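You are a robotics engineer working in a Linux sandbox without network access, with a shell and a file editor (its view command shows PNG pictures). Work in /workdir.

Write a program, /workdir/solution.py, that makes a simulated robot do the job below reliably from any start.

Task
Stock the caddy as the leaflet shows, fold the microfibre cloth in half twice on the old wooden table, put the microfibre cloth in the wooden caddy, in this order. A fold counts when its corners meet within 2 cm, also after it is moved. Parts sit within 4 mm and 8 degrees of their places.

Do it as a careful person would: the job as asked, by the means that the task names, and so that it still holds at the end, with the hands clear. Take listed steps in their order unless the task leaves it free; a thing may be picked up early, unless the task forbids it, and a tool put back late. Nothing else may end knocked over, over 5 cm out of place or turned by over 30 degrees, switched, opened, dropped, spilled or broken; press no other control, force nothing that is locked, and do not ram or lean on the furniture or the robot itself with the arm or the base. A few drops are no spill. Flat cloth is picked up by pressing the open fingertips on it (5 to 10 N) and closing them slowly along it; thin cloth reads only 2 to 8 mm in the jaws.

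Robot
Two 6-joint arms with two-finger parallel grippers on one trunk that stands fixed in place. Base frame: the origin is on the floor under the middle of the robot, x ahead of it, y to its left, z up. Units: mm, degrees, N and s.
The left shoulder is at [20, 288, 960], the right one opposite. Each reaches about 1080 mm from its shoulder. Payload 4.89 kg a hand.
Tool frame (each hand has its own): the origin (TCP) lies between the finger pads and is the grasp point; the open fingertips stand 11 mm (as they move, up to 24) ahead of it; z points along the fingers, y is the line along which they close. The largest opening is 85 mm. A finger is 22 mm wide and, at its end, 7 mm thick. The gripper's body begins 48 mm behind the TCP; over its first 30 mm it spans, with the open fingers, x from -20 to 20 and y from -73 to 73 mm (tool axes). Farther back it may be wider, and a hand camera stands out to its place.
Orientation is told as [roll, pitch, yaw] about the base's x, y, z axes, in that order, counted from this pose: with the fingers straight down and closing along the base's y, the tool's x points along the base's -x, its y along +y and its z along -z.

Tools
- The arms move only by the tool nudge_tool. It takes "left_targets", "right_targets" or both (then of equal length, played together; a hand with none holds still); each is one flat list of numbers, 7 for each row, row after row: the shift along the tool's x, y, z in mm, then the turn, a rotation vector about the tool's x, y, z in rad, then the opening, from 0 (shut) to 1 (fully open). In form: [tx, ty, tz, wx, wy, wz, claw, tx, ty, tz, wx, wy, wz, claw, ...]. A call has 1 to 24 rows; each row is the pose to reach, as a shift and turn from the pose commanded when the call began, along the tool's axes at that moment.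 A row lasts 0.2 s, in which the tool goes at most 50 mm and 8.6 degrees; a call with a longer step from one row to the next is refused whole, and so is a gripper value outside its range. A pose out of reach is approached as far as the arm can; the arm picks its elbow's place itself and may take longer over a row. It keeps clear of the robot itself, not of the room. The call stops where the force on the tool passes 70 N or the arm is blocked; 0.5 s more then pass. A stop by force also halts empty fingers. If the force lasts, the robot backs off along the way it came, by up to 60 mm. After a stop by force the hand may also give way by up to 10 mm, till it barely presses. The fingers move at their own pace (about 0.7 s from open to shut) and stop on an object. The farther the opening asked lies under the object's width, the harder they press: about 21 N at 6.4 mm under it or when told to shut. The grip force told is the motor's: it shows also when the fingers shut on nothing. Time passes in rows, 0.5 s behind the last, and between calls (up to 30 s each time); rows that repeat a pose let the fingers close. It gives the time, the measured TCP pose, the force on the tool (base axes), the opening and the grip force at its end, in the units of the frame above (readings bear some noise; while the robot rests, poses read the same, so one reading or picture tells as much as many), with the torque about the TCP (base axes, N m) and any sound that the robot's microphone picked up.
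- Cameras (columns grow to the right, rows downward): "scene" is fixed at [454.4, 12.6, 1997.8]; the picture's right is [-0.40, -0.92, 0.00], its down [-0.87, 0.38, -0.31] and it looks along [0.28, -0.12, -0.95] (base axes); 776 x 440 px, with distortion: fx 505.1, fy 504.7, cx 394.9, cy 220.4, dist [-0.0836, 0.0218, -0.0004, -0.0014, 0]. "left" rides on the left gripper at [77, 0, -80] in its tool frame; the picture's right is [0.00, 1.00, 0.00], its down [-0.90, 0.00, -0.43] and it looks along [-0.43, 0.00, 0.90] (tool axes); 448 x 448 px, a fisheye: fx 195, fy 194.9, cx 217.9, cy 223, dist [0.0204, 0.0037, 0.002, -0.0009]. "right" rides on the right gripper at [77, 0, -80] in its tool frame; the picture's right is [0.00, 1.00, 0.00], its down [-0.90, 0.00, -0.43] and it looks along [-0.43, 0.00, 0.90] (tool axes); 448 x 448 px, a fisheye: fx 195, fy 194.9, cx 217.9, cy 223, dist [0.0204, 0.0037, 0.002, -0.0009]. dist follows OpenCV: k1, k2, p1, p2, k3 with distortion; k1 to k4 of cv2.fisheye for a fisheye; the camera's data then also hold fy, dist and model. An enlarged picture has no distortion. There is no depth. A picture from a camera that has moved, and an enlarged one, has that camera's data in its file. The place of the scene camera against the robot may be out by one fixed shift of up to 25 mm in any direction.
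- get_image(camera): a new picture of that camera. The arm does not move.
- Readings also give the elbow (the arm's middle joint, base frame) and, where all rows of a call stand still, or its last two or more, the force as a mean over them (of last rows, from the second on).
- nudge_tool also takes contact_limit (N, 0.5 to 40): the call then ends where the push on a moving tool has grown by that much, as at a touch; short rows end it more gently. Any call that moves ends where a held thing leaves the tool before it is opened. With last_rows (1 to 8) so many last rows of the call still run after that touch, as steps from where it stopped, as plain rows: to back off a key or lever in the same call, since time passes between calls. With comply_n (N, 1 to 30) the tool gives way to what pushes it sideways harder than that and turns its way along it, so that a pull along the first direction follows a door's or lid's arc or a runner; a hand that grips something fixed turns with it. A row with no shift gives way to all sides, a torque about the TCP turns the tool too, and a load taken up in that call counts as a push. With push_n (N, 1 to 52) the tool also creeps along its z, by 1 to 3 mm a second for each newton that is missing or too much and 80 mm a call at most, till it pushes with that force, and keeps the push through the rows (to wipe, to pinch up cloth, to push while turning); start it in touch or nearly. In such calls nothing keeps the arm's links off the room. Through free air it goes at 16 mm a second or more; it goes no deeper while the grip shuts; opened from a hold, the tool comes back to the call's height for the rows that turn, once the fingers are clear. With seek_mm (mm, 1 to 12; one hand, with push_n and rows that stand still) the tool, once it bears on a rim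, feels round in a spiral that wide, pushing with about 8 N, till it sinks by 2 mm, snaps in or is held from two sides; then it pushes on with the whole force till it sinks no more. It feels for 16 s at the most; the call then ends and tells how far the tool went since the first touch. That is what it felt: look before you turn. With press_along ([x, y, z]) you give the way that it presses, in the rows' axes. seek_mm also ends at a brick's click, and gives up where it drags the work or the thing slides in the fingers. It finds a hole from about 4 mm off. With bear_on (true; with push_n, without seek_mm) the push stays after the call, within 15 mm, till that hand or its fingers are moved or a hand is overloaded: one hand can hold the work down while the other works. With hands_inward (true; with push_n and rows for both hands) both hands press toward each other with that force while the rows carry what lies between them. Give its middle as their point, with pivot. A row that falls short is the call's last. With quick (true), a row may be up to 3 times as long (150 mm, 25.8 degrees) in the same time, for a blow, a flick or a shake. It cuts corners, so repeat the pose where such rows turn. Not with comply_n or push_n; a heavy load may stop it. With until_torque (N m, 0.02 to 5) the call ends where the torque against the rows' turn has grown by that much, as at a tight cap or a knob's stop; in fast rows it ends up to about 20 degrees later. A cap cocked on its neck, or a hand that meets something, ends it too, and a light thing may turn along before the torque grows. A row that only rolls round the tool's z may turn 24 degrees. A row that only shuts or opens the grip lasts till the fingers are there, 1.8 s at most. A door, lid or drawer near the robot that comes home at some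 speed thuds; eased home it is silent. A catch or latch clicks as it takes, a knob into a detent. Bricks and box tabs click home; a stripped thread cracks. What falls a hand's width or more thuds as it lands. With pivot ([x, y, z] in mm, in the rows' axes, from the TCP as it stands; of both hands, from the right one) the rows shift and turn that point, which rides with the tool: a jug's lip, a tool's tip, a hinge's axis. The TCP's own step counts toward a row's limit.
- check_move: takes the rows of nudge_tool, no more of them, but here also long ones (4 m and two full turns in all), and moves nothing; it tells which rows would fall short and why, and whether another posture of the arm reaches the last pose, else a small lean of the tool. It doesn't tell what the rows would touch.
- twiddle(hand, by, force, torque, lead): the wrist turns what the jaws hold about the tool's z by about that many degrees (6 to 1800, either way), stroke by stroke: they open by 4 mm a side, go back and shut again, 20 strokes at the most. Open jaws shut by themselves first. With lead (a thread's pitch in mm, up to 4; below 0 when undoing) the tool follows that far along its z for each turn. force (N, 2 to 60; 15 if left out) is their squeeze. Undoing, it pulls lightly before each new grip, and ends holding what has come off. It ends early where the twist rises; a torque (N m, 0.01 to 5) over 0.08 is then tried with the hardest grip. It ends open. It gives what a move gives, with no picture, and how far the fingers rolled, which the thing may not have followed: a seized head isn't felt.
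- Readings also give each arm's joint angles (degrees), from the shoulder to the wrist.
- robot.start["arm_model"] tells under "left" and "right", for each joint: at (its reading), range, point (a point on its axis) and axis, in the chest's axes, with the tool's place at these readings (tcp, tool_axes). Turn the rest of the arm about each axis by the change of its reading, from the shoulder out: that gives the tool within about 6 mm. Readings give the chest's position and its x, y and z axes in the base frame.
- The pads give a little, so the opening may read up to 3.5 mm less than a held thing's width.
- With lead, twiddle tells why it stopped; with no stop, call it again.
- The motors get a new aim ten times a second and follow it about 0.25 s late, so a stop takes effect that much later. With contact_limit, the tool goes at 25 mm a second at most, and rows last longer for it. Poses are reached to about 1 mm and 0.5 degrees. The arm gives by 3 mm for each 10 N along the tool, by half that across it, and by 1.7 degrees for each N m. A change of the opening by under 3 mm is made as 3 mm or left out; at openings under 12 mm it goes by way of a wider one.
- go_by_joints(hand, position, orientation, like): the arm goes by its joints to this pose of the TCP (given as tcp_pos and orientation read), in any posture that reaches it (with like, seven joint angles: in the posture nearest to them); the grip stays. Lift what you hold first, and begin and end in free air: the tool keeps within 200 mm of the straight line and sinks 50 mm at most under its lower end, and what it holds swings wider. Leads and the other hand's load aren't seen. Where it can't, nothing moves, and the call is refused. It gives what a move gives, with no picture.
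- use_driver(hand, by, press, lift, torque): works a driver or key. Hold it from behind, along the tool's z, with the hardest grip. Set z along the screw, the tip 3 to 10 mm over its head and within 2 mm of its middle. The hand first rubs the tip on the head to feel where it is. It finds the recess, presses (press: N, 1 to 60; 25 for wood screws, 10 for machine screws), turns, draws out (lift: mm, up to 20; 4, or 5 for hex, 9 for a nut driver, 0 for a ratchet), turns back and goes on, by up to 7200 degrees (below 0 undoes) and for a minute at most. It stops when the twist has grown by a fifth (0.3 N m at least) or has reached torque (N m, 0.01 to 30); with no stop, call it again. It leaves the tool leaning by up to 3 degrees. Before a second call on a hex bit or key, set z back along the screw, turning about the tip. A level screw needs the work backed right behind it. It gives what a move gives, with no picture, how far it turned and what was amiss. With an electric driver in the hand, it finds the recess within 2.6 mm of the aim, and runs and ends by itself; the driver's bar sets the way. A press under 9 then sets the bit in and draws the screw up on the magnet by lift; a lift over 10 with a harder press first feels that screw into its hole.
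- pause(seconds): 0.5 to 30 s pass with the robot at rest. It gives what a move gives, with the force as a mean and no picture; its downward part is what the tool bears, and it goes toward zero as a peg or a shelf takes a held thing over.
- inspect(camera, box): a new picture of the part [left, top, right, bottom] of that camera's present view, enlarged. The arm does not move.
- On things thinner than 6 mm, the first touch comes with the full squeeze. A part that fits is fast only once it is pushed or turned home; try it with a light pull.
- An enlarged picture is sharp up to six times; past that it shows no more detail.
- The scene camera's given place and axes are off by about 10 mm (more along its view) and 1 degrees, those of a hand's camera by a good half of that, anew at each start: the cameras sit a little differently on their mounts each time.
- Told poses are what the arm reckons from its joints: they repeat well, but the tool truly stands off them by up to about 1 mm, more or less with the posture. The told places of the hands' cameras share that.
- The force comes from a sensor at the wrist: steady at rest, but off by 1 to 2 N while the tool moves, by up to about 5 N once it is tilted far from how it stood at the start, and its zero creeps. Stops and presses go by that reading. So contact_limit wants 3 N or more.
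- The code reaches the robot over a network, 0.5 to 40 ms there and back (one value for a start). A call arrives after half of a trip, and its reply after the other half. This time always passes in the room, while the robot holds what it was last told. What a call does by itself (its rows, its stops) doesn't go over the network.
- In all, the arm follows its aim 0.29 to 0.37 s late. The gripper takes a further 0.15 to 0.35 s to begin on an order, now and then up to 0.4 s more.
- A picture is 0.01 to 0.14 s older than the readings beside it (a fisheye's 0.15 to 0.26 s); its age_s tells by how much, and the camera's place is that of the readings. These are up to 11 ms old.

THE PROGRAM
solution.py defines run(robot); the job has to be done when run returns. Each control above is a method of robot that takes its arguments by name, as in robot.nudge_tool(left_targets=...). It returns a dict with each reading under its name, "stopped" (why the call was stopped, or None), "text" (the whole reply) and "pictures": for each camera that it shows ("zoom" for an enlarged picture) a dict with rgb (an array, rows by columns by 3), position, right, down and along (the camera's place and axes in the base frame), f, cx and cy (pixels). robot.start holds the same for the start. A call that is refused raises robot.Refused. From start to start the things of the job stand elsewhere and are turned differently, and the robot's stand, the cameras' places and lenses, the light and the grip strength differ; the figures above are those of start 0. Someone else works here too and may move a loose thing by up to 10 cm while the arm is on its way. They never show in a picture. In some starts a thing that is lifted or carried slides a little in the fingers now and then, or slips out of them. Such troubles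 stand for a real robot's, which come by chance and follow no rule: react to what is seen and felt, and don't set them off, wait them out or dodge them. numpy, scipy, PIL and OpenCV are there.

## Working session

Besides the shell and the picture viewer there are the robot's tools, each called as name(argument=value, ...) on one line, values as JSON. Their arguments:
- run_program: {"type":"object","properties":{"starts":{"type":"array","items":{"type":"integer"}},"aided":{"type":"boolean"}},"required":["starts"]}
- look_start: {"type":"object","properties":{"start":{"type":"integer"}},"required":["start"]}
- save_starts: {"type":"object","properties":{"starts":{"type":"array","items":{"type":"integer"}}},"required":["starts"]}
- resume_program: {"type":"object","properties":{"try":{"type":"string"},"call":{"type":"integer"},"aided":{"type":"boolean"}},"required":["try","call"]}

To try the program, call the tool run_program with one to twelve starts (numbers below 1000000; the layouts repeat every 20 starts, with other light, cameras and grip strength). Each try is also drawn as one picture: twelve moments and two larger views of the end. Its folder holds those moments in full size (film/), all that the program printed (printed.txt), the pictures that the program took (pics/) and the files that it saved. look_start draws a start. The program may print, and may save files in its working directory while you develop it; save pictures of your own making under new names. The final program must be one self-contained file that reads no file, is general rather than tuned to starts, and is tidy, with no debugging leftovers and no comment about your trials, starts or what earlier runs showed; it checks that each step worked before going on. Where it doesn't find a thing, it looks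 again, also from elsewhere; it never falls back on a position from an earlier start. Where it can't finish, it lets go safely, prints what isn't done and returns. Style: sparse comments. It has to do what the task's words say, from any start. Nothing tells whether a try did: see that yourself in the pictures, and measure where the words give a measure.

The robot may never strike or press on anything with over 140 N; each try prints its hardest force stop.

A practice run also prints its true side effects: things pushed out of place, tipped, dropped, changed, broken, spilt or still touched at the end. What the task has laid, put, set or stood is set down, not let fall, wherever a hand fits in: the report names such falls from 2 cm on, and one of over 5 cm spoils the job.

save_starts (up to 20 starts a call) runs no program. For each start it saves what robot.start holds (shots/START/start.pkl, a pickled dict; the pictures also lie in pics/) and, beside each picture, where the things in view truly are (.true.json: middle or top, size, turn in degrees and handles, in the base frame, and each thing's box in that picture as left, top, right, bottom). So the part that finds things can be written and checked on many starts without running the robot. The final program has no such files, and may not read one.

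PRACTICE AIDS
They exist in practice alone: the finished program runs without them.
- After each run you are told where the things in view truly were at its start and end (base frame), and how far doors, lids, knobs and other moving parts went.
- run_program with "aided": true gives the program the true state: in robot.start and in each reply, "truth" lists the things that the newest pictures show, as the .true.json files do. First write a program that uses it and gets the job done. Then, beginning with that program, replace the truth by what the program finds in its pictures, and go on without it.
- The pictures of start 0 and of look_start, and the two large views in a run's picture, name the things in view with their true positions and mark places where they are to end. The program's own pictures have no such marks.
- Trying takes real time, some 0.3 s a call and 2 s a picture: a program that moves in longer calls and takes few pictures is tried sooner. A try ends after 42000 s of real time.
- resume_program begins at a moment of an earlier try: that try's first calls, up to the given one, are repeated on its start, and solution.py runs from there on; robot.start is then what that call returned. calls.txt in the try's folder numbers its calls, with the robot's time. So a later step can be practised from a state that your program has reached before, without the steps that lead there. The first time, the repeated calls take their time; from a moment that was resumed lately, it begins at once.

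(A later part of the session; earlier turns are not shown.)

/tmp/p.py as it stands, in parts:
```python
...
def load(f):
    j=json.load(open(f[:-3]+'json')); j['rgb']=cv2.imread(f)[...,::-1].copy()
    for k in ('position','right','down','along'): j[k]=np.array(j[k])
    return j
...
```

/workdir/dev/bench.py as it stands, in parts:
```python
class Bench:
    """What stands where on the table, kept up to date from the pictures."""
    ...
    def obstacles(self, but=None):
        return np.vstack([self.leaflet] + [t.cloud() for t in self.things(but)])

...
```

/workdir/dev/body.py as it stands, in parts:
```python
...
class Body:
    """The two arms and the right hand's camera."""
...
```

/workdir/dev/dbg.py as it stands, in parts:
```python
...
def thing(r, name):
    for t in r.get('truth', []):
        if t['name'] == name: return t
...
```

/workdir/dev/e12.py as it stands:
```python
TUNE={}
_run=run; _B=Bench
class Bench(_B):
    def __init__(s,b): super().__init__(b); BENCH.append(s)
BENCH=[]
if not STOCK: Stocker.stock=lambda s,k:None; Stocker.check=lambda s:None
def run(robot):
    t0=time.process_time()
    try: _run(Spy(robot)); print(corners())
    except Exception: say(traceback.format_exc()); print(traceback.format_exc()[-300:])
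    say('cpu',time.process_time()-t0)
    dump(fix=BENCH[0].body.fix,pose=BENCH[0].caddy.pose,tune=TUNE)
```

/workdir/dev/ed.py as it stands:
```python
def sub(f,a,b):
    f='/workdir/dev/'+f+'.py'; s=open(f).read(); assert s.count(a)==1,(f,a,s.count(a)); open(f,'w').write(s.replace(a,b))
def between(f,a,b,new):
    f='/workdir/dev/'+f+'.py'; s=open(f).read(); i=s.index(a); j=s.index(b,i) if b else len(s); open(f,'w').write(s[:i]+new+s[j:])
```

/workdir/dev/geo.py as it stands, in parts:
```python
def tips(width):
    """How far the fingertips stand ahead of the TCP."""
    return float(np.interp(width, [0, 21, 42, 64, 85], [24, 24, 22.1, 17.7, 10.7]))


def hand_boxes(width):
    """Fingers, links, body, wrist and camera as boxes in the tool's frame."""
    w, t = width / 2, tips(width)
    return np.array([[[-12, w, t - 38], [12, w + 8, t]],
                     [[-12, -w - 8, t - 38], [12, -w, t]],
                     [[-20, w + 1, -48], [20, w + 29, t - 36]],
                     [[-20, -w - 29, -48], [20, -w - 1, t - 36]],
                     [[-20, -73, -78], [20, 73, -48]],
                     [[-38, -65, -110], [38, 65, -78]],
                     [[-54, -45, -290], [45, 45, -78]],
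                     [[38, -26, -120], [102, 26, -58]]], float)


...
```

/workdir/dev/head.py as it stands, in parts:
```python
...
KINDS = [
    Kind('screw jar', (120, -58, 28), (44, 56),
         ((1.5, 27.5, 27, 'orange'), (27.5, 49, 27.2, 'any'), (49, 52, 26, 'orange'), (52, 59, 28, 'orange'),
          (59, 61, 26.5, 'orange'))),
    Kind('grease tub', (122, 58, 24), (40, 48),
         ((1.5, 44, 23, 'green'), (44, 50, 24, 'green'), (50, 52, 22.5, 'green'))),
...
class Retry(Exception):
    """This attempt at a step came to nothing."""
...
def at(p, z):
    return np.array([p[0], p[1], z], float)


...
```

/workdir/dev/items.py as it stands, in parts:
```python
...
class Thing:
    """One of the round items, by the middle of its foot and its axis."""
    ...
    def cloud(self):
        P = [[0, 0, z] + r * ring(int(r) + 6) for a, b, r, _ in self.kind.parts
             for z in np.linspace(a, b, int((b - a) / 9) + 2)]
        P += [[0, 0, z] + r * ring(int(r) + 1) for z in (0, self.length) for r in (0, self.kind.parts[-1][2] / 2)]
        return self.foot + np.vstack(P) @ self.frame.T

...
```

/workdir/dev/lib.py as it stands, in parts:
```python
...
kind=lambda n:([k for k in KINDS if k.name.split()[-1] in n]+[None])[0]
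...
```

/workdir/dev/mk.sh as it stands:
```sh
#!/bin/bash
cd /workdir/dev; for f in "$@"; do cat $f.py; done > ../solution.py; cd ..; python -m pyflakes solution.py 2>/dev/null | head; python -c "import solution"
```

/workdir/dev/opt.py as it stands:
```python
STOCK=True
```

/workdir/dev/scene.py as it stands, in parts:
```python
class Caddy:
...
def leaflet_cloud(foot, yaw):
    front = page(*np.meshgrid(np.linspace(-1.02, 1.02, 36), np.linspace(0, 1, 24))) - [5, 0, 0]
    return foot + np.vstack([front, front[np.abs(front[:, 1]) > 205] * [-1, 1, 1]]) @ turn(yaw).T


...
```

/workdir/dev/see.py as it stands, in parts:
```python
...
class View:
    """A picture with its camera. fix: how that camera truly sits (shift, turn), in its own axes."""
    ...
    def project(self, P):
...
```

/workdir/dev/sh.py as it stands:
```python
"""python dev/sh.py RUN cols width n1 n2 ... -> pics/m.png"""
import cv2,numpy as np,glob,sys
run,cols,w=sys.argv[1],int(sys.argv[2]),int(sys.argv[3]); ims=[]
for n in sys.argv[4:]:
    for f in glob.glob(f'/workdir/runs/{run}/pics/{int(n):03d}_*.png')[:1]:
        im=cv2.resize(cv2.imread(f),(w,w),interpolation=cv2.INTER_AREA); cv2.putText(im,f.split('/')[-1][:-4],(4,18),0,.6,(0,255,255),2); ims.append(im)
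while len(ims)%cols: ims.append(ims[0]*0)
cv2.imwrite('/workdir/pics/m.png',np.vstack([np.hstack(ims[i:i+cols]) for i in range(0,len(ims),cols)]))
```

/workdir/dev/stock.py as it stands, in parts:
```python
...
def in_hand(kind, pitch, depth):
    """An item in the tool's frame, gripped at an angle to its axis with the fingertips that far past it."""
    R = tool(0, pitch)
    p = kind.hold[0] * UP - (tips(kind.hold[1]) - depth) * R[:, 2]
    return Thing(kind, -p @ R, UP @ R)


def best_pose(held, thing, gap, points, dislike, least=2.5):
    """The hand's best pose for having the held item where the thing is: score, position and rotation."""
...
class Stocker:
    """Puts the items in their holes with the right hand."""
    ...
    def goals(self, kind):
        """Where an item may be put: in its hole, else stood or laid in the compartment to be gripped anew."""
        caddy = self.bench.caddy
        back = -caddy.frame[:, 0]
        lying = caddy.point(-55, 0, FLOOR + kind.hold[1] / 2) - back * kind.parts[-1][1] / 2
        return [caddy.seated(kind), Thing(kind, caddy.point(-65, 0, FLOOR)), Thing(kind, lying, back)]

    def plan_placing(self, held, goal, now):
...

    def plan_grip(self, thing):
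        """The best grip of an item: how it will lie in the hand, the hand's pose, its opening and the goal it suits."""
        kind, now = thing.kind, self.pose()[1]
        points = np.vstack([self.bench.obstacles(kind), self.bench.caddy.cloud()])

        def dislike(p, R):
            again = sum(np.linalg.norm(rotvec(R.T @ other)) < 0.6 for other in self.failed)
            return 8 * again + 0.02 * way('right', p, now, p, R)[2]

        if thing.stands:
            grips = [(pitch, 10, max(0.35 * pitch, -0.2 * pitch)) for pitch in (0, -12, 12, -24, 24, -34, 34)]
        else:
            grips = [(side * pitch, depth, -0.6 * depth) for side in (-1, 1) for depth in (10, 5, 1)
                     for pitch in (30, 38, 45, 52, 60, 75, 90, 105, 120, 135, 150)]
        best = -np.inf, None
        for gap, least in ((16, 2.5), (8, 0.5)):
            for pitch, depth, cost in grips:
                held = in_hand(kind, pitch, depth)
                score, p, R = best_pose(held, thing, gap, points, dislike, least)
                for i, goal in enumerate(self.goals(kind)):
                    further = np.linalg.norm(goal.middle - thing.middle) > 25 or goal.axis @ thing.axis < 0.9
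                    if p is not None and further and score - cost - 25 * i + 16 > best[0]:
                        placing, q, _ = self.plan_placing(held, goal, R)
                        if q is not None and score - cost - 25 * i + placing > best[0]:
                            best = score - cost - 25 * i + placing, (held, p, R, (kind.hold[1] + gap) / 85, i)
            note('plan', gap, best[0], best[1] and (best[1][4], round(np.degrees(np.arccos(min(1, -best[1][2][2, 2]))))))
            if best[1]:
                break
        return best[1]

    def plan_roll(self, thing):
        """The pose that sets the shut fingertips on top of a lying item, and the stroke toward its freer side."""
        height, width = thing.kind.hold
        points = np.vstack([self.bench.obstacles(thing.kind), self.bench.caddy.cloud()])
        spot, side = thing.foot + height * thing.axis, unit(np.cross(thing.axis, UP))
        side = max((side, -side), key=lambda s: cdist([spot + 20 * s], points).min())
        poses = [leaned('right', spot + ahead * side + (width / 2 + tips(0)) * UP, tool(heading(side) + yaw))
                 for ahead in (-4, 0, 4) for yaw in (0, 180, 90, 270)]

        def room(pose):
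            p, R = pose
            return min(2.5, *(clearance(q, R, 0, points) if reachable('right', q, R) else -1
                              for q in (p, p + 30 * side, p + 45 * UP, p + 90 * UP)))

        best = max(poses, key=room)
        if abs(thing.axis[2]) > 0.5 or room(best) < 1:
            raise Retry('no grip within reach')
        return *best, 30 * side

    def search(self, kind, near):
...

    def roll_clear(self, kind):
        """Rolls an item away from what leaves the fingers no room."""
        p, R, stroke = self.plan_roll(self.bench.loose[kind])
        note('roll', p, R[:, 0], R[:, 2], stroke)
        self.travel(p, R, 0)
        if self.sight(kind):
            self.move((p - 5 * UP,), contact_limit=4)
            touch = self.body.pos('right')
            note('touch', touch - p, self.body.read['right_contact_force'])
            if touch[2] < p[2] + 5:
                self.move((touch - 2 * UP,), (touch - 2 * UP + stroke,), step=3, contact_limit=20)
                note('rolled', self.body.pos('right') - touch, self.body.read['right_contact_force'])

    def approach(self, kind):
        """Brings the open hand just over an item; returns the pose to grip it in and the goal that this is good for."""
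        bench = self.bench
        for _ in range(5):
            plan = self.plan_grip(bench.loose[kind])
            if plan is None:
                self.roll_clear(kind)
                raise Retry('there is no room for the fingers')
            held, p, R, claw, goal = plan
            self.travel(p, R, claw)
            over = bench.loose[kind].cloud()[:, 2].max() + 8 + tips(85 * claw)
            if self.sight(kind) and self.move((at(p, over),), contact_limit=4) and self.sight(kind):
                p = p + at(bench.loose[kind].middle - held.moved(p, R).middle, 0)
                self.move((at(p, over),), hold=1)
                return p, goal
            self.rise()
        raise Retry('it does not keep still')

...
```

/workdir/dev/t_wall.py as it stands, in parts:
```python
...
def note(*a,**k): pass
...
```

```bash
cd /workdir && python dev/sh.py 069_start642 4 440 222 224 226 232 234 237 239 245; cat dev/scene.py | sed -n 1,60p
```

```text
class Caddy:
    def __init__(self, pose):
        self.pose = np.array(pose, float)
        self.top, self.frame = caddy_frame(self.pose)

    def point(self, x, y, z):
        return at(self.top + self.frame @ [x, y, 0], z)

    def seated(self, kind):
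        return Thing(kind, self.point(*kind.hole[:2], FLOOR))

    def ground(self, P):
        """The height of the wood under the points, with the holes taken as closed."""
        x, y = np.moveaxis((P - self.top) @ self.frame, -1, 0)[:2]
        within = (x > -154) & (x < 45) & (np.abs(y) < 97)
        return np.where(within, FLOOR, np.where((np.abs(x) < 160) & (np.abs(y) < 103), RIM, TABLE))

    def blocks(self, eye, P, grow=0.0):
        hit = np.zeros(P.shape[:-1], bool)
        for z in (RIM - 1, RIM - 9, RIM - 17):
            t = (eye[2] - z) / np.maximum(eye[2] - P[..., 2:], 1)
            hit |= (P[..., 2] < z - grow) & (self.ground(eye + t * (P - eye)) > z)
        return hit

    def cloud(self):
        P = caddy_edges(())[0]
        P = np.vstack([P, P - 13 * UP, grid(np.arange(50, 160, 9), np.arange(-99, 100, 9), [0]).reshape(-1, 3)])
        return at(self.top, RIM) + P @ self.frame.T


def page(across, up):
    """Points of the leaflet's front page, from the middle of its footprint."""
    across, up = np.broadcast_arrays(np.asarray(across, float), np.asarray(up, float))
    return np.stack([96 * up - 88, 210 * across, 265 * up], -1).reshape(-1, 3)


def find_leaflet(views, near):
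    """The middle and the turn of the leaflet that stands behind the caddy, and a rating."""
    t = np.linspace(0, 1, 9)
    inner = np.vstack([page(1.9 * t - 0.95, 0.03), page(-0.965, 0.8 * t), page(0.965, 0.8 * t)])
    outer = np.vstack([page(1.9 * t - 0.95, 0.0) - [14, 0, 0], page(-1.07, 0.8 * t), page(1.07, 0.8 * t)])
    feet = near + grid(np.arange(220, 560, 8), np.arange(-160, 480, 8), [0]).reshape(-1, 3)
    best = -1.0, None, None
    for yaw in range(-27, 28, 3):
        total, count = np.zeros((2, len(feet)))
        for view in views:
            A, B = (feet[:, None] + P @ turn(yaw).T for P in (inner, outer))
            seen = view.sees(A[:, 1::3]).repeat(3, 1)
            a, b = (view.flat(view.tint('pale'), P) for P in (A, B))
            total += (seen * view.shows('white', A) * np.tanh((a - b) / 0.08)).sum(1)
            count += seen.sum(1)
        rating = total / (count + 15)
        if rating.max() > best[0]:
            best = rating.max(), feet[rating.argmax()], yaw
    return best[1], best[2], best[0]


def leaflet_cloud(foot, yaw):
```

View /workdir/pics/m.png

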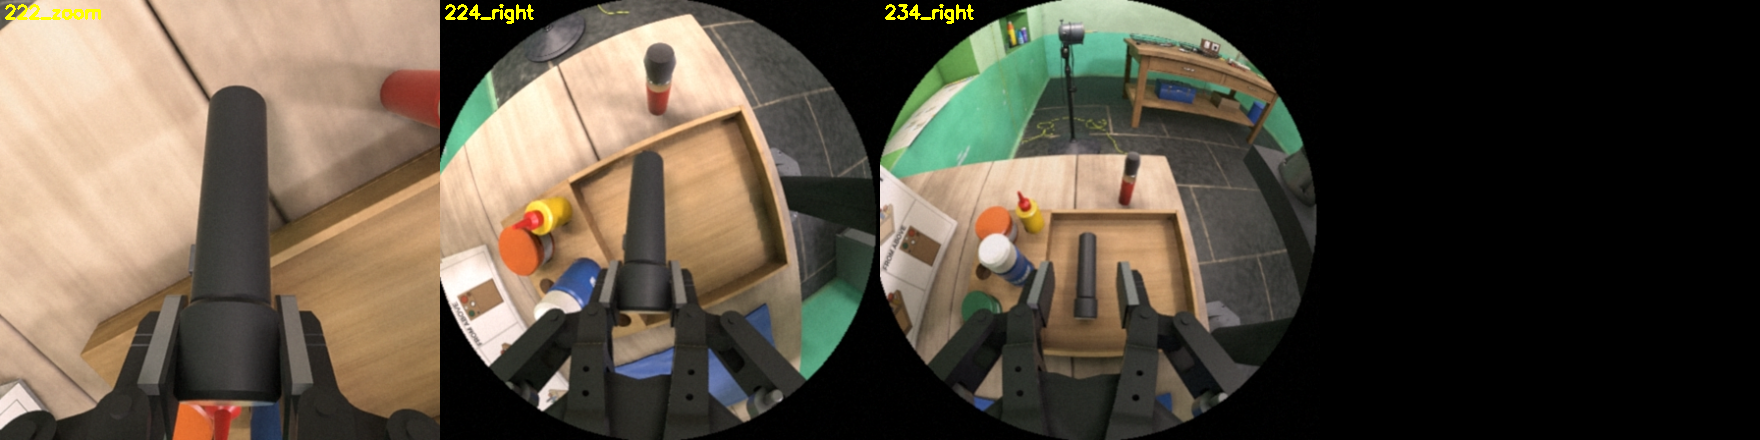

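```bash
cd /workdir && python - <<'E'
import json,glob
for f in sorted(glob.glob('runs/069_start642/pics/*.json')):
    n=int(f.split('/')[-1][:3])
    if 225<n<345:
        d=json.load(open(f)); print(n,f.split('_')[-1],d.get('position'),d.get('along'))
E
```

```text
228 right.json [618.9, -179.8, 907.7] [-0.0147, -0.5092, -0.8606]
229 zoom.json [618.9, -179.8, 907.7] [-0.0146, -0.5092, -0.8606]
234 right.json [618.1, -176.6, 1022.7] [-0.0085, -0.513, -0.8583]
236 right.json [576.3, -245.3, 1079.9] [0.4291, -0.0006, -0.9033]
244 right.json [577.9, -244.5, 1079.9] [0.4294, -0.0051, -0.903]
246 right.json [581.4, -420.8, 1090.3] [0.4307, 0.0003, -0.9025]
248 right.json [632.6, -531.2, 1089.4] [0.1465, 0.4074, -0.9015]
252 right.json [590.7, -210.7, 980.5] [0.4364, -0.014, -0.8997]
258 right.json [587.1, -211.2, 1090.7] [0.4283, 0.002, -0.9037]
260 right.json [637.4, -322.6, 1090.3] [0.144, 0.4051, -0.9029]
263 right.json [643.4, -226.1, 1013.1] [0.0029, -0.075, -0.9972]
265 right.json [643.3, -226.8, 924.2] [0.0031, -0.0751, -0.9972]
271 right.json [592.2, -196.9, 1090.2] [0.4316, -0.0023, -0.902]
273 right.json [644.0, -309.8, 1090.4] [0.1498, 0.401, -0.9037]
277 right.json [643.4, -92.5, 936.3] [-0.0005, -0.8262, -0.5634]
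279 right.json [643.6, -92.3, 846.8] [-0.0005, -0.8262, -0.5633]
285 right.json [593.2, -200.4, 1090.2] [0.4309, -0.0009, -0.9025]
287 right.json [643.4, -311.5, 1090.3] [0.1487, 0.4022, -0.9034]
290 right.json [644.2, -226.6, 1013.9] [0.0008, -0.0725, -0.9974]
292 right.json [643.5, -227.1, 923.7] [0.0007, -0.0728, -0.9974]
298 right.json [592.8, -197.3, 1089.7] [0.4313, -0.002, -0.9022]
300 right.json [644.7, -308.4, 1090.0] [0.1507, 0.4048, -0.9019]
304 right.json [645.5, -92.4, 936.3] [-0.0075, -0.8262, -0.5633]
306 right.json [644.8, -92.4, 847.0] [-0.0075, -0.8261, -0.5634]
312 right.json [594.9, -200.9, 1091.0] [0.4233, 0.002, -0.906]
314 right.json [644.6, -311.7, 1090.1] [0.1487, 0.4031, -0.903]
317 right.json [643.8, -225.8, 1012.9] [0.0066, -0.0794, -0.9968]
319 right.json [642.6, -226.6, 925.1] [0.0064, -0.0792, -0.9969]
325 right.json [594.0, -197.6, 1090.1] [0.4315, -0.001, -0.9021]
327 right.json [644.6, -308.1, 1089.6] [0.1458, 0.4079, -0.9014]
331 right.json [644.9, -93.1, 936.0] [-0.0021, -0.8273, -0.5618]
333 right.json [644.1, -91.2, 847.2] [-0.0022, -0.8273, -0.5616]
339 right.json [593.5, -201.9, 1090.6] [0.4257, 0.0002, -0.9049]
341 right.json [643.9, -312.4, 1090.5] [0.15, 0.4014, -0.9035]
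343 right.json [642.8, -225.8, 1013.7] [0.0009, -0.0741, -0.9973]
```

```bash
cd /workdir && python dev/sh.py 069_start642 4 448 258 263 265 271 277 279 285 292
```

```text
(no output)
```

View /workdir/pics/m.png

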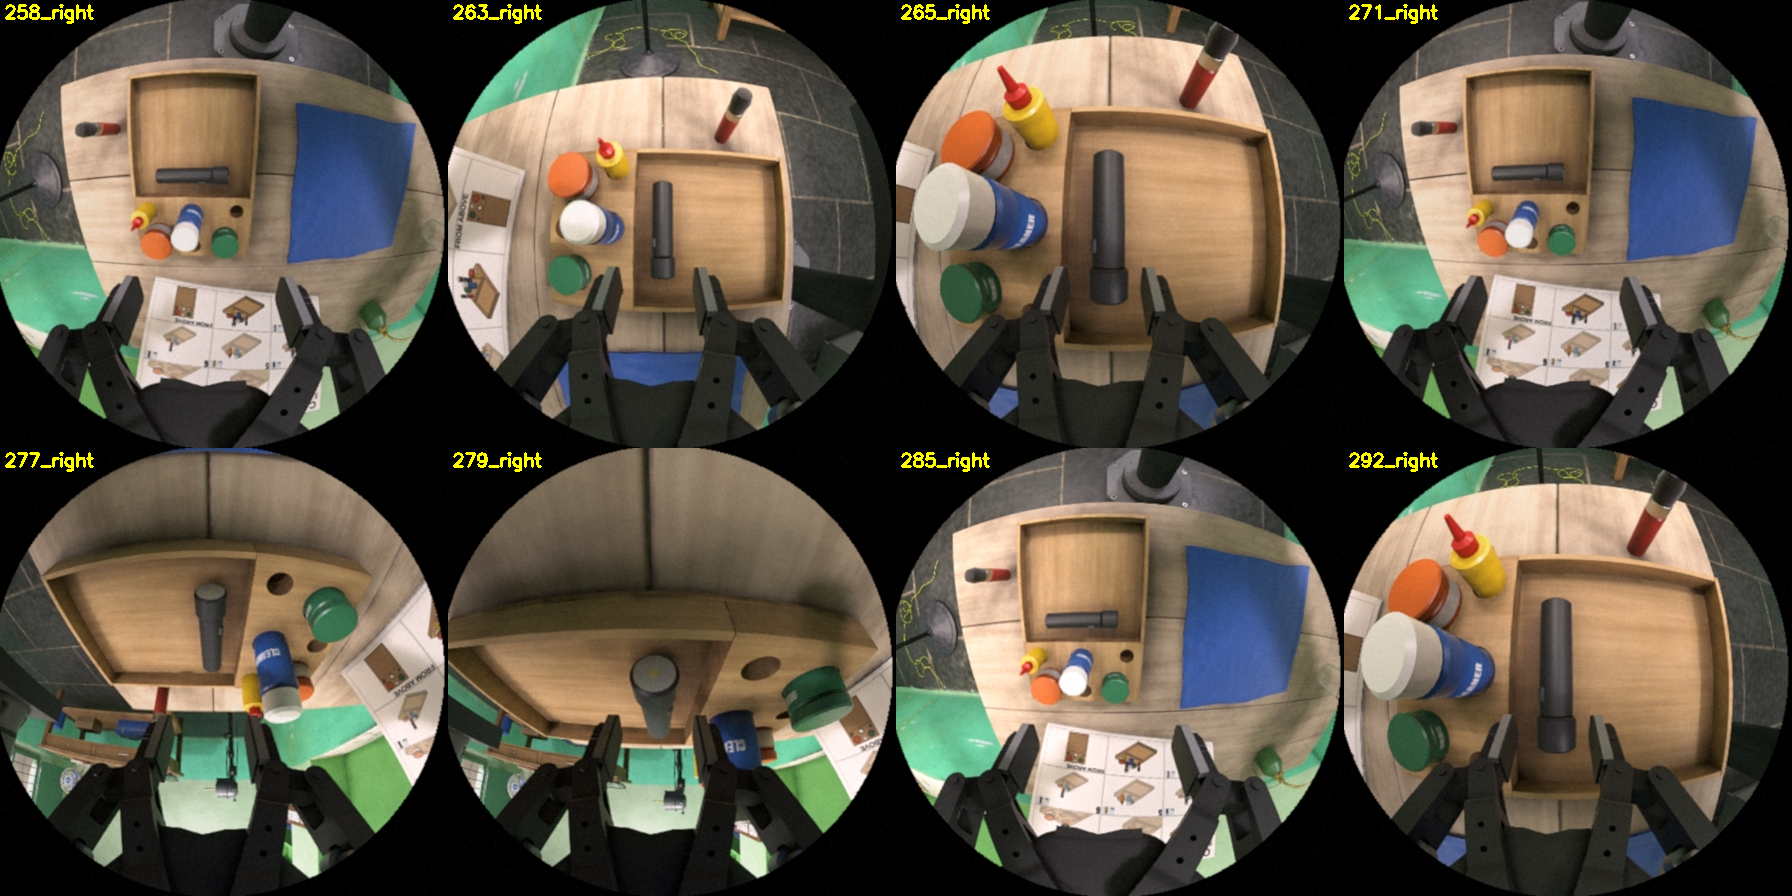

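```bash
cd /workdir && cat > dev/t_prof.py <<'E'
import pickle,sys,numpy as np
src=''.join(open(f'dev/{m}.py').read() for m in 'head geo see items scene body bench stock fold main'.split())
exec(src); note=lambda *a,**k:None
LOG,TT=pickle.load(open('runs/069_start642/log.pkl','rb'))
ims=[]
for n in (224,222):
    L=[L for L in LOG if L['n']==n][0]
    v=View(L['pic'],np.zeros(6),(L['p'],L['R'],L['w']))
    ys=np.arange(-90,90,0.2); zs=np.arange(40,-60,-0.2)
    P=np.stack(np.broadcast_arrays(11.0,ys[None],zs[:,None]),-1)
    uv=v.project(L['p']+P@L['R'].T).astype('f4')
    im=cv2.remap(np.ascontiguousarray(L['pic']['rgb'][...,::-1]),uv[...,0],uv[...,1],cv2.INTER_CUBIC)
    im=np.clip((im/255.)**0.6*255,0,255).astype('u1')
    for b in hand_boxes(L['w'])[:4]:
        cv2.rectangle(im,(int((b[0,1]+90)*5),int((40-b[0,2])*5)),(int((b[1,1]+90)*5),int((40-b[1,2])*5)),(0,255,255),1)
    for y in range(-90,90,10): cv2.line(im,((y+90)*5,0),((y+90)*5,8),(0,0,255),1)
    for z in range(40,-60,-10): cv2.line(im,(0,(40-z)*5),(8,(40-z)*5),(0,0,255),1)
    ims.append(im)
cv2.imwrite('pics/m.png',np.hstack(ims))
E
python dev/t_prof.py
```

```text
(no output)
```

View /workdir/pics/m.png

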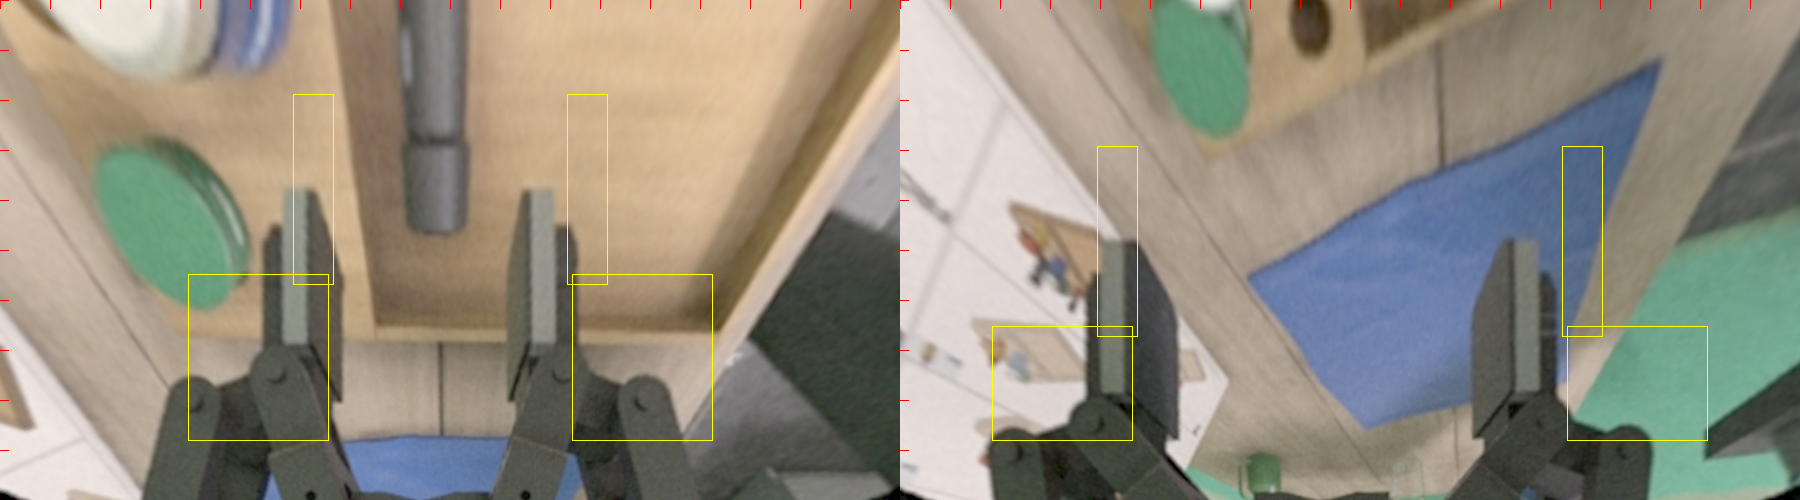

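```bash
cd /workdir && grep -n "hand_boxes\|underhang\|hand_cloud" dev/{geo,see,items,scene,body,bench,stock,fold}.py; cat dev/ed.py; cat dev/t_wall.py; grep -n "plan_grip\|plan_roll" dev/e2[5-7].py dev/opt.py dev/e12.py
```

```text
dev/geo.py:8:def hand_boxes(width):
dev/geo.py:21:def underhang(R, width):
dev/geo.py:23:    boxes = hand_boxes(width)
dev/geo.py:63:    least = min(40.0, p[2] - underhang(R, width) - TABLE + 8, joints[:, 2].min() - 62 - TABLE,
dev/geo.py:67:    boxes = hand_boxes(width)
dev/geo.py:87:def hand_cloud(width):
dev/geo.py:89:                      for box in hand_boxes(width)])
dev/see.py:55:        ok = self.inside(self.project(P)) & ~Boxes(p, R, hand_boxes(width)[:-1]).blocks(self.eye, P)
dev/body.py:76:        return Boxes(self.pos('left'), self.rot('left'), hand_boxes(self.width('left')))
dev/stock.py:22:        if not all(reachable('right', q, R) for q in (p, at(p, ABOVE_ALL + max(underhang(R, shut), p[2] - lowest)))):
dev/stock.py:59:        shape = hand_cloud(max(self.body.width('right'), 85 * (claw or 0)))
dev/stock.py:304:        self.move((at(p, max(p[2], ABOVE_ALL + underhang(R, 0))),), step=25)
def sub(f,a,b):
    f='/workdir/dev/'+f+'.py'; s=open(f).read(); assert s.count(a)==1,(f,a,s.count(a)); open(f,'w').write(s.replace(a,b))
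def between(f,a,b,new):
    f='/workdir/dev/'+f+'.py'; s=open(f).read(); i=s.index(a); j=s.index(b,i) if b else len(s); open(f,'w').write(s[:i]+new+s[j:])
"""items lying against a wall, inside or outside of the caddy: rolls needed till a grip is found"""
import os,glob,json; os.environ['PARTS']='head geo see items scene body bench stock'
exec(open('/workdir/dev/lib.py').read())
def note(*a,**k): pass
class Rb: start=pickle.load(open('/workdir/shots/0/start.pkl','rb'))
rng=np.random.default_rng(int(sys.argv[1])); res={}
for n in range(int(sys.argv[2])):
    s=rng.integers(20); T=json.load(open(glob.glob(f'/workdir/shots/{s}/pics/*scene.true.json')[0]))
    T=T if isinstance(T,list) else T['things']
    cad=[t for t in T if 'caddy' in t['name'] and 'centre' in t][0]
    b=Bench(Body(Rb)); b.caddy=Caddy([*cad['centre'][:2],cad['yaw']+90,780]); b.leaflet=leaflet_cloud(at(b.caddy.top,750)+[370,160,0],0)
    i=rng.choice([0,1,2,2,3,3,4,4,5,5]); k=KINDS[i]; b.filled=KINDS[:i]
    for o in KINDS[i+1:]:
        t=[t for t in T if t['name'].endswith(o.name) and 'centre' in t]
        if t: b.loose[o]=Thing(o,at(t[0]['centre'],750))
    wall=rng.choice(['right','left','near','deck','out']); r=max(p[2] for p in k.parts); L=k.parts[-1][1]; z=TABLE if wall=='out' else FLOOR
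    for _ in range(200):
        u=rng.uniform(-150,160 if wall=='out' else 45); v=rng.uniform(-95,95)
        x,y,yaw={'right':(u,-96.5+r,0),'left':(u,96.5-r,0),'near':(-153.5+r,v,90),'deck':(44.5-r,v,90),'out':(u,-103.5-r,0)}[wall]
        a=b.caddy.frame@turn(yaw+180*rng.integers(2))[:,0]; th=Thing(k,b.caddy.point(x,y,z+r)-a*L/2,a); P=th.cloud()
        if (b.caddy.ground(P)==z).all() and cdist(P,b.obstacles()).min()>2: break
    else: continue
    st=Stocker(b); out=''
    for j in range(5):
        g=st.plan_grip(th)
        if g: out+=str(g[4]); break
        try: p,R,stroke=st.plan_roll(th); th=Thing(k,th.foot+stroke/3,th.axis); out+='r'
        except Retry: out+='X'; break
    res.setdefault(k.name,[]).append(f'{wall}:{out}')
for k in sorted(res): print(k,*sorted(res[k]))
dev/e27.py:9:        if s.plan_grip(b.loose[kind]): break
```

```bash
cd /workdir && cp dev/stock.py bak/stock_069.py && cp dev/geo.py bak/geo_069.py && python - <<'E'
exec(open('dev/ed.py').read())
sub('geo','''    """Fingers, links, body, wrist and camera as boxes in the tool's frame."""
    w, t = width / 2, tips(width)
    return np.array([[[-12, w, t - 38], [12, w + 8, t]],
                     [[-12, -w - 8, t - 38], [12, -w, t]],
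''','''    """Fingertips, fingers, links, body, wrist and camera as boxes in the tool's frame."""
    w, t = width / 2, tips(width)
    return np.array([[[-12, w, t - 10], [12, w + 8, t]],
                     [[-12, -w - 8, t - 10], [12, -w, t]],
                     [[-12, w, t - 38], [12, w + 13, t - 10]],
                     [[-12, -w - 13, t - 38], [12, -w, t - 10]],
''')
sub('stock','''    def plan_grip(self, thing):
''','''    def plan_grip(self, thing, gap, least):
''')
between('stock','''        for gap, least in ((16, 2.5), (8, 0.5)):''','''    def plan_roll(''','''        for pitch, depth, cost in grips:
            held = in_hand(kind, pitch, depth)
            score, p, R = best_pose(held, thing, gap, points, dislike, least)
            for i, goal in enumerate(self.goals(kind)):
                further = np.linalg.norm(goal.middle - thing.middle) > 25 or goal.axis @ thing.axis < 0.9
                if p is not None and further and score - cost - 25 * i + 16 > best[0]:
                    placing, q, _ = self.plan_placing(held, goal, R)
                    if q is not None and score - cost - 25 * i + placing > best[0]:
                        best = score - cost - 25 * i + placing, (held, p, R, (kind.hold[1] + gap) / 85, i)
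        note('plan', gap, best[0], best[1] and (best[1][4], round(np.degrees(np.arccos(min(1, -best[1][2][2, 2]))))))
        return best[1]

''')
sub('stock','''        height, width = thing.kind.hold
        points = np.vstack([self.bench.obstacles(thing.kind), self.bench.caddy.cloud()])
''','''        (height, width), others = thing.kind.hold, self.bench.obstacles(thing.kind)
        points = np.vstack([others, self.bench.caddy.cloud()])
''')
sub('stock','''        if abs(thing.axis[2]) > 0.5 or room(best) < 1:
            raise Retry('no grip within reach')
        return *best, 30 * side
''','''        free = room(best) > 1 and cdist(thing.cloud() + 15 * side, others).min() > 3
        return (*best, 30 * side) if free else None
''')
between('stock','''    def roll_clear(self, kind):''','''        note('roll', p''','''    def roll_clear(self, kind, p, R, stroke):
        """Rolls an item away from what leaves the fingers no room."""
''')
sub('stock','''            plan = self.plan_grip(bench.loose[kind])
            if plan is None:
                self.roll_clear(kind)
                raise Retry('there is no room for the fingers')
''','''            thing = bench.loose[kind]
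            plan = self.plan_grip(thing, 16, 2.5)
            roll = not plan and abs(thing.axis[2]) < 0.5 and len(self.failed) < 8 and self.plan_roll(thing)
            if roll:
                self.roll_clear(kind, *roll)
            elif not plan:
                plan = self.plan_grip(thing, 8, 0.5)
            if not plan:
                raise Retry('there is no room for the fingers')
''')
sub('e27','s.plan_grip(b.loose[kind])','s.plan_grip(b.loose[kind],16,2.5)')
sub('t_wall','''        g=st.plan_grip(th)
        if g: out+=str(g[4]); break
        try: p,R,stroke=st.plan_roll(th); th=Thing(k,th.foot+stroke/3,th.axis); out+='r'
        except Retry: out+='X'; break
''','''        g=st.plan_grip(th,16,2.5)
        if g: out+=str(g[4]); break
        roll=st.plan_roll(th)
        if roll: th=Thing(k,th.foot+roll[2]*0.46,th.axis); out+='r'
        else: out+='t' if st.plan_grip(th,8,.5) else 'X'; break
''')
E
(time python dev/t_wall.py 1 30) > /tmp/w1.txt 2>&1 & (time python dev/t_wall.py 2 30) > /tmp/w2.txt 2>&1; wait; cat /tmp/w1.txt /tmp/w2.txt
```

```text
brush deck:rr0 left:rr0 near:rr0
cleaner can deck:r2 deck:r2 near:r2 near:r2 near:r2 right:r2
oil bottle deck:rr0 left:rr0 left:rr0 left:rr2 out:X out:X out:rr0 out:rr0 out:rr2 out:rrX right:rr0
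screw jar deck:0 near:0 out:r2 right:0
torch deck:rr0 deck:rr0 left:rr2 left:rr2 right:rr2 right:rr2

real	2m9.895s
user	1m52.921s
sys	0m0.091s
brush deck:rr0 left:rr0 near:rr0 near:rr0 out:rr0 right:rr0 right:rr2
cleaner can deck:r2 deck:r2 out:rr0 right:r2 right:r2
grease tub deck:2 near:2
oil bottle deck:rr0 near:rr0 near:rr0 right:rr0 right:rr2 right:rrrrr
screw jar deck:0 out:2 right:0
torch deck:rr0 deck:rr0 left:rr0 left:rr2 near:rr0 out:rr2 right:rr0

real	2m17.028s
user	1m58.731s
sys	0m0.106s
```

```bash
cd /workdir && cat > dev/t_norm.py <<'E'
import os,glob,json; os.environ['PARTS']='head geo see items scene body bench stock'
exec(open('/workdir/dev/lib.py').read())
LAST=[]
def note(*a,**k): LAST[:]=a
class Rb: start=pickle.load(open('/workdir/shots/0/start.pkl','rb'))
new=hand_boxes
def old(w):
    b=new(w); b[2,1,1]-=5; b[3,0,1]+=5; return b
for s in range(int(sys.argv[1]),20,2):
    T=json.load(open(glob.glob(f'/workdir/shots/{s}/pics/*scene.true.json')[0])); T=T if isinstance(T,list) else T['things']
    cad=[t for t in T if 'caddy' in t['name'] and 'centre' in t][0]; out=[]
    for i,k in enumerate(KINDS):
        b=Bench(Body(Rb)); b.caddy=Caddy([*cad['centre'][:2],cad['yaw']+90,780]); b.leaflet=leaflet_cloud(at(b.caddy.top,750)+[370,160,0],0)
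        b.filled=KINDS[:i]
        for o in KINDS[i:]:
            t=[t for t in T if t['name'].endswith(o.name) and 'centre' in t]
            if t: b.loose[o]=Thing(o,at(t[0]['centre'],750))
        if k not in b.loose: out.append('?'); continue
        r=[]
        for hand_boxes in (old,new):
            g=Stocker(b).plan_grip(b.loose[k],16,2.5); r.append(f'{LAST[2]:.0f}{LAST[3]}'.replace(' ',''))
        out.append(r[0] if r[0]==r[1] else '>'.join(r))
    print(s,*out,flush=True)
E
python dev/t_norm.py 0 > /tmp/w1.txt 2>&1 & python dev/t_norm.py 1 > /tmp/w2.txt 2>&1; wait; cat /tmp/w1.txt /tmp/w2.txt | sort -n
```

```text
0 25(0,0) 22(0,0) 32(0,0) 26(0,12) 32(0,0) 30(0,0)
1 26(0,0) 21(0,0) 28(0,12) 27(0,0) 29(0,12) 30(0,0)
2 25(0,0) 19(0,0) 32(0,0) 26(0,0) 32(0,0) 30(0,0)
3 26(0,0) 15(0,0) 32(0,0) 26(0,0) 32(0,0) 30(0,0)
4 26(0,0) 21(0,0) 25(0,24) 27(0,0) 32(0,0) 31(0,0)
5 26(0,0) 22(0,0) 32(0,0) 27(0,0) 32(0,0) 30(0,0)
6 26(0,0) 20(0,0) 32(0,0) 27(0,0) 32(0,0) 31(0,0)
7 26(0,0) 12(0,0) 31(0,0) 21(0,24) 29(0,12) 31(0,0)
8 26(0,0) 22(0,0) 29(0,12) 10(0,24) 32(0,0) 30(0,0)
9 24(0,0) 22(0,0) 32(0,0) 27(0,0) 32(0,0) 30(0,0)
10 26(0,0) 22(0,0) 29(0,12) 27(0,0) 32(0,0) 31(0,0)
11 26(0,0) 22(0,0) 32(0,0) 26(0,0) 32(0,0) 30(0,0)
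12 26(0,0) 22(0,0) 32(0,0) 27(0,0) 32(0,0) 30(0,0)
13 26(0,0) 21(0,0) 32(0,0) 27(0,0) 32(0,0) 30(0,0)
14 26(0,0) 21(0,0) 32(0,0) 27(0,0) 24(0,24)>21(0,24) 31(0,0)
15 23(0,0) 22(0,0) 32(0,0) 27(0,0) 32(0,0) 30(0,0)
16 24(0,0) 22(0,0) 32(0,0) 27(0,0) 32(0,0) 31(0,0)
17 26(0,0) 22(0,0) -infNone 27(0,0) 32(0,0) 30(0,0)
18 26(0,0) 12(0,12) 31(0,0) 27(0,0) 29(0,12) 31(0,0)
19 26(0,0) 11(0,12) 20(0,24) 26(0,0) 29(0,12) 30(0,0)
```

```bash
cd /workdir && cat > dev/t_17.py <<'E'
import os,glob,json; os.environ['PARTS']='head geo see items scene body bench stock'
exec(open('/workdir/dev/lib.py').read())
def note(*a,**k): print(*a)
class Rb: start=pickle.load(open('/workdir/shots/0/start.pkl','rb'))
T=json.load(open(glob.glob('/workdir/shots/17/pics/*scene.true.json')[0])); T=T if isinstance(T,list) else T['things']
for t in T: print(t['name'],t.get('centre'),t.get('yaw'),t.get('size'))
cad=[t for t in T if 'caddy' in t['name'] and 'centre' in t][0]; lf=[t for t in T if 'leaflet' in t['name'] or 'sheet' in t['name']]
for foot in (at(cad['centre'],750)+[370,160,0], at(lf[0]['centre'],750)):
    i=2;k=KINDS[i]
    b=Bench(Body(Rb)); b.caddy=Caddy([*cad['centre'][:2],cad['yaw']+90,780]); b.leaflet=leaflet_cloud(foot,0); b.filled=KINDS[:i]
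    for o in KINDS[i:]:
        t=[t for t in T if t['name'].endswith(o.name) and 'centre' in t]
        if t: b.loose[o]=Thing(o,at(t[0]['centre'],750))
    print(foot); Stocker(b).plan_grip(b.loose[k],16,2.5); Stocker(b).plan_grip(b.loose[k],8,.5)
E
python dev/t_17.py
```

```text
wooden caddy [696.0, -102.0, 765.0] -90.0 [206.0, 320.0, 30.0]
orange screw jar [554.0, -321.0, 780.0] 178.0 [56.0, 56.0, 61.0]
green grease tub [634.0, -286.0, 776.0] -100.0 [48.0, 48.0, 52.0]
blue cleaner can [1018.0, -168.0, 806.0] 13.0 [38.0, 38.0, 112.0]
yellow oil bottle [787.0, -295.0, 801.0] 60.0 [30.0, 30.0, 102.0]
small black torch [860.0, -284.0, 809.0] -162.0 [31.0, 31.0, 118.0]
red round brush [735.0, -269.0, 803.0] -85.0 [23.0, 23.0, 107.0]
microfibre cloth [752.0, 223.0, 753.0] None None
old wooden table None -90.0 [1170.0, 740.0]
wooden caddy None -90.0 [194.0, 199.0]Traceback (most recent call last):
  File "/workdir/dev/t_17.py", line 8, in <module>
    for foot in (at(cad['centre'],750)+[370,160,0], at(lf[0]['centre'],750)):
                                                       ~~^^^
IndexError: list index out of range
```

```bash
cd /workdir && dev/mk.sh head geo see items scene body bench stock fold main spy opt e12 e27 && python -m py_compile solution.py
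```

```text
(no output)
```

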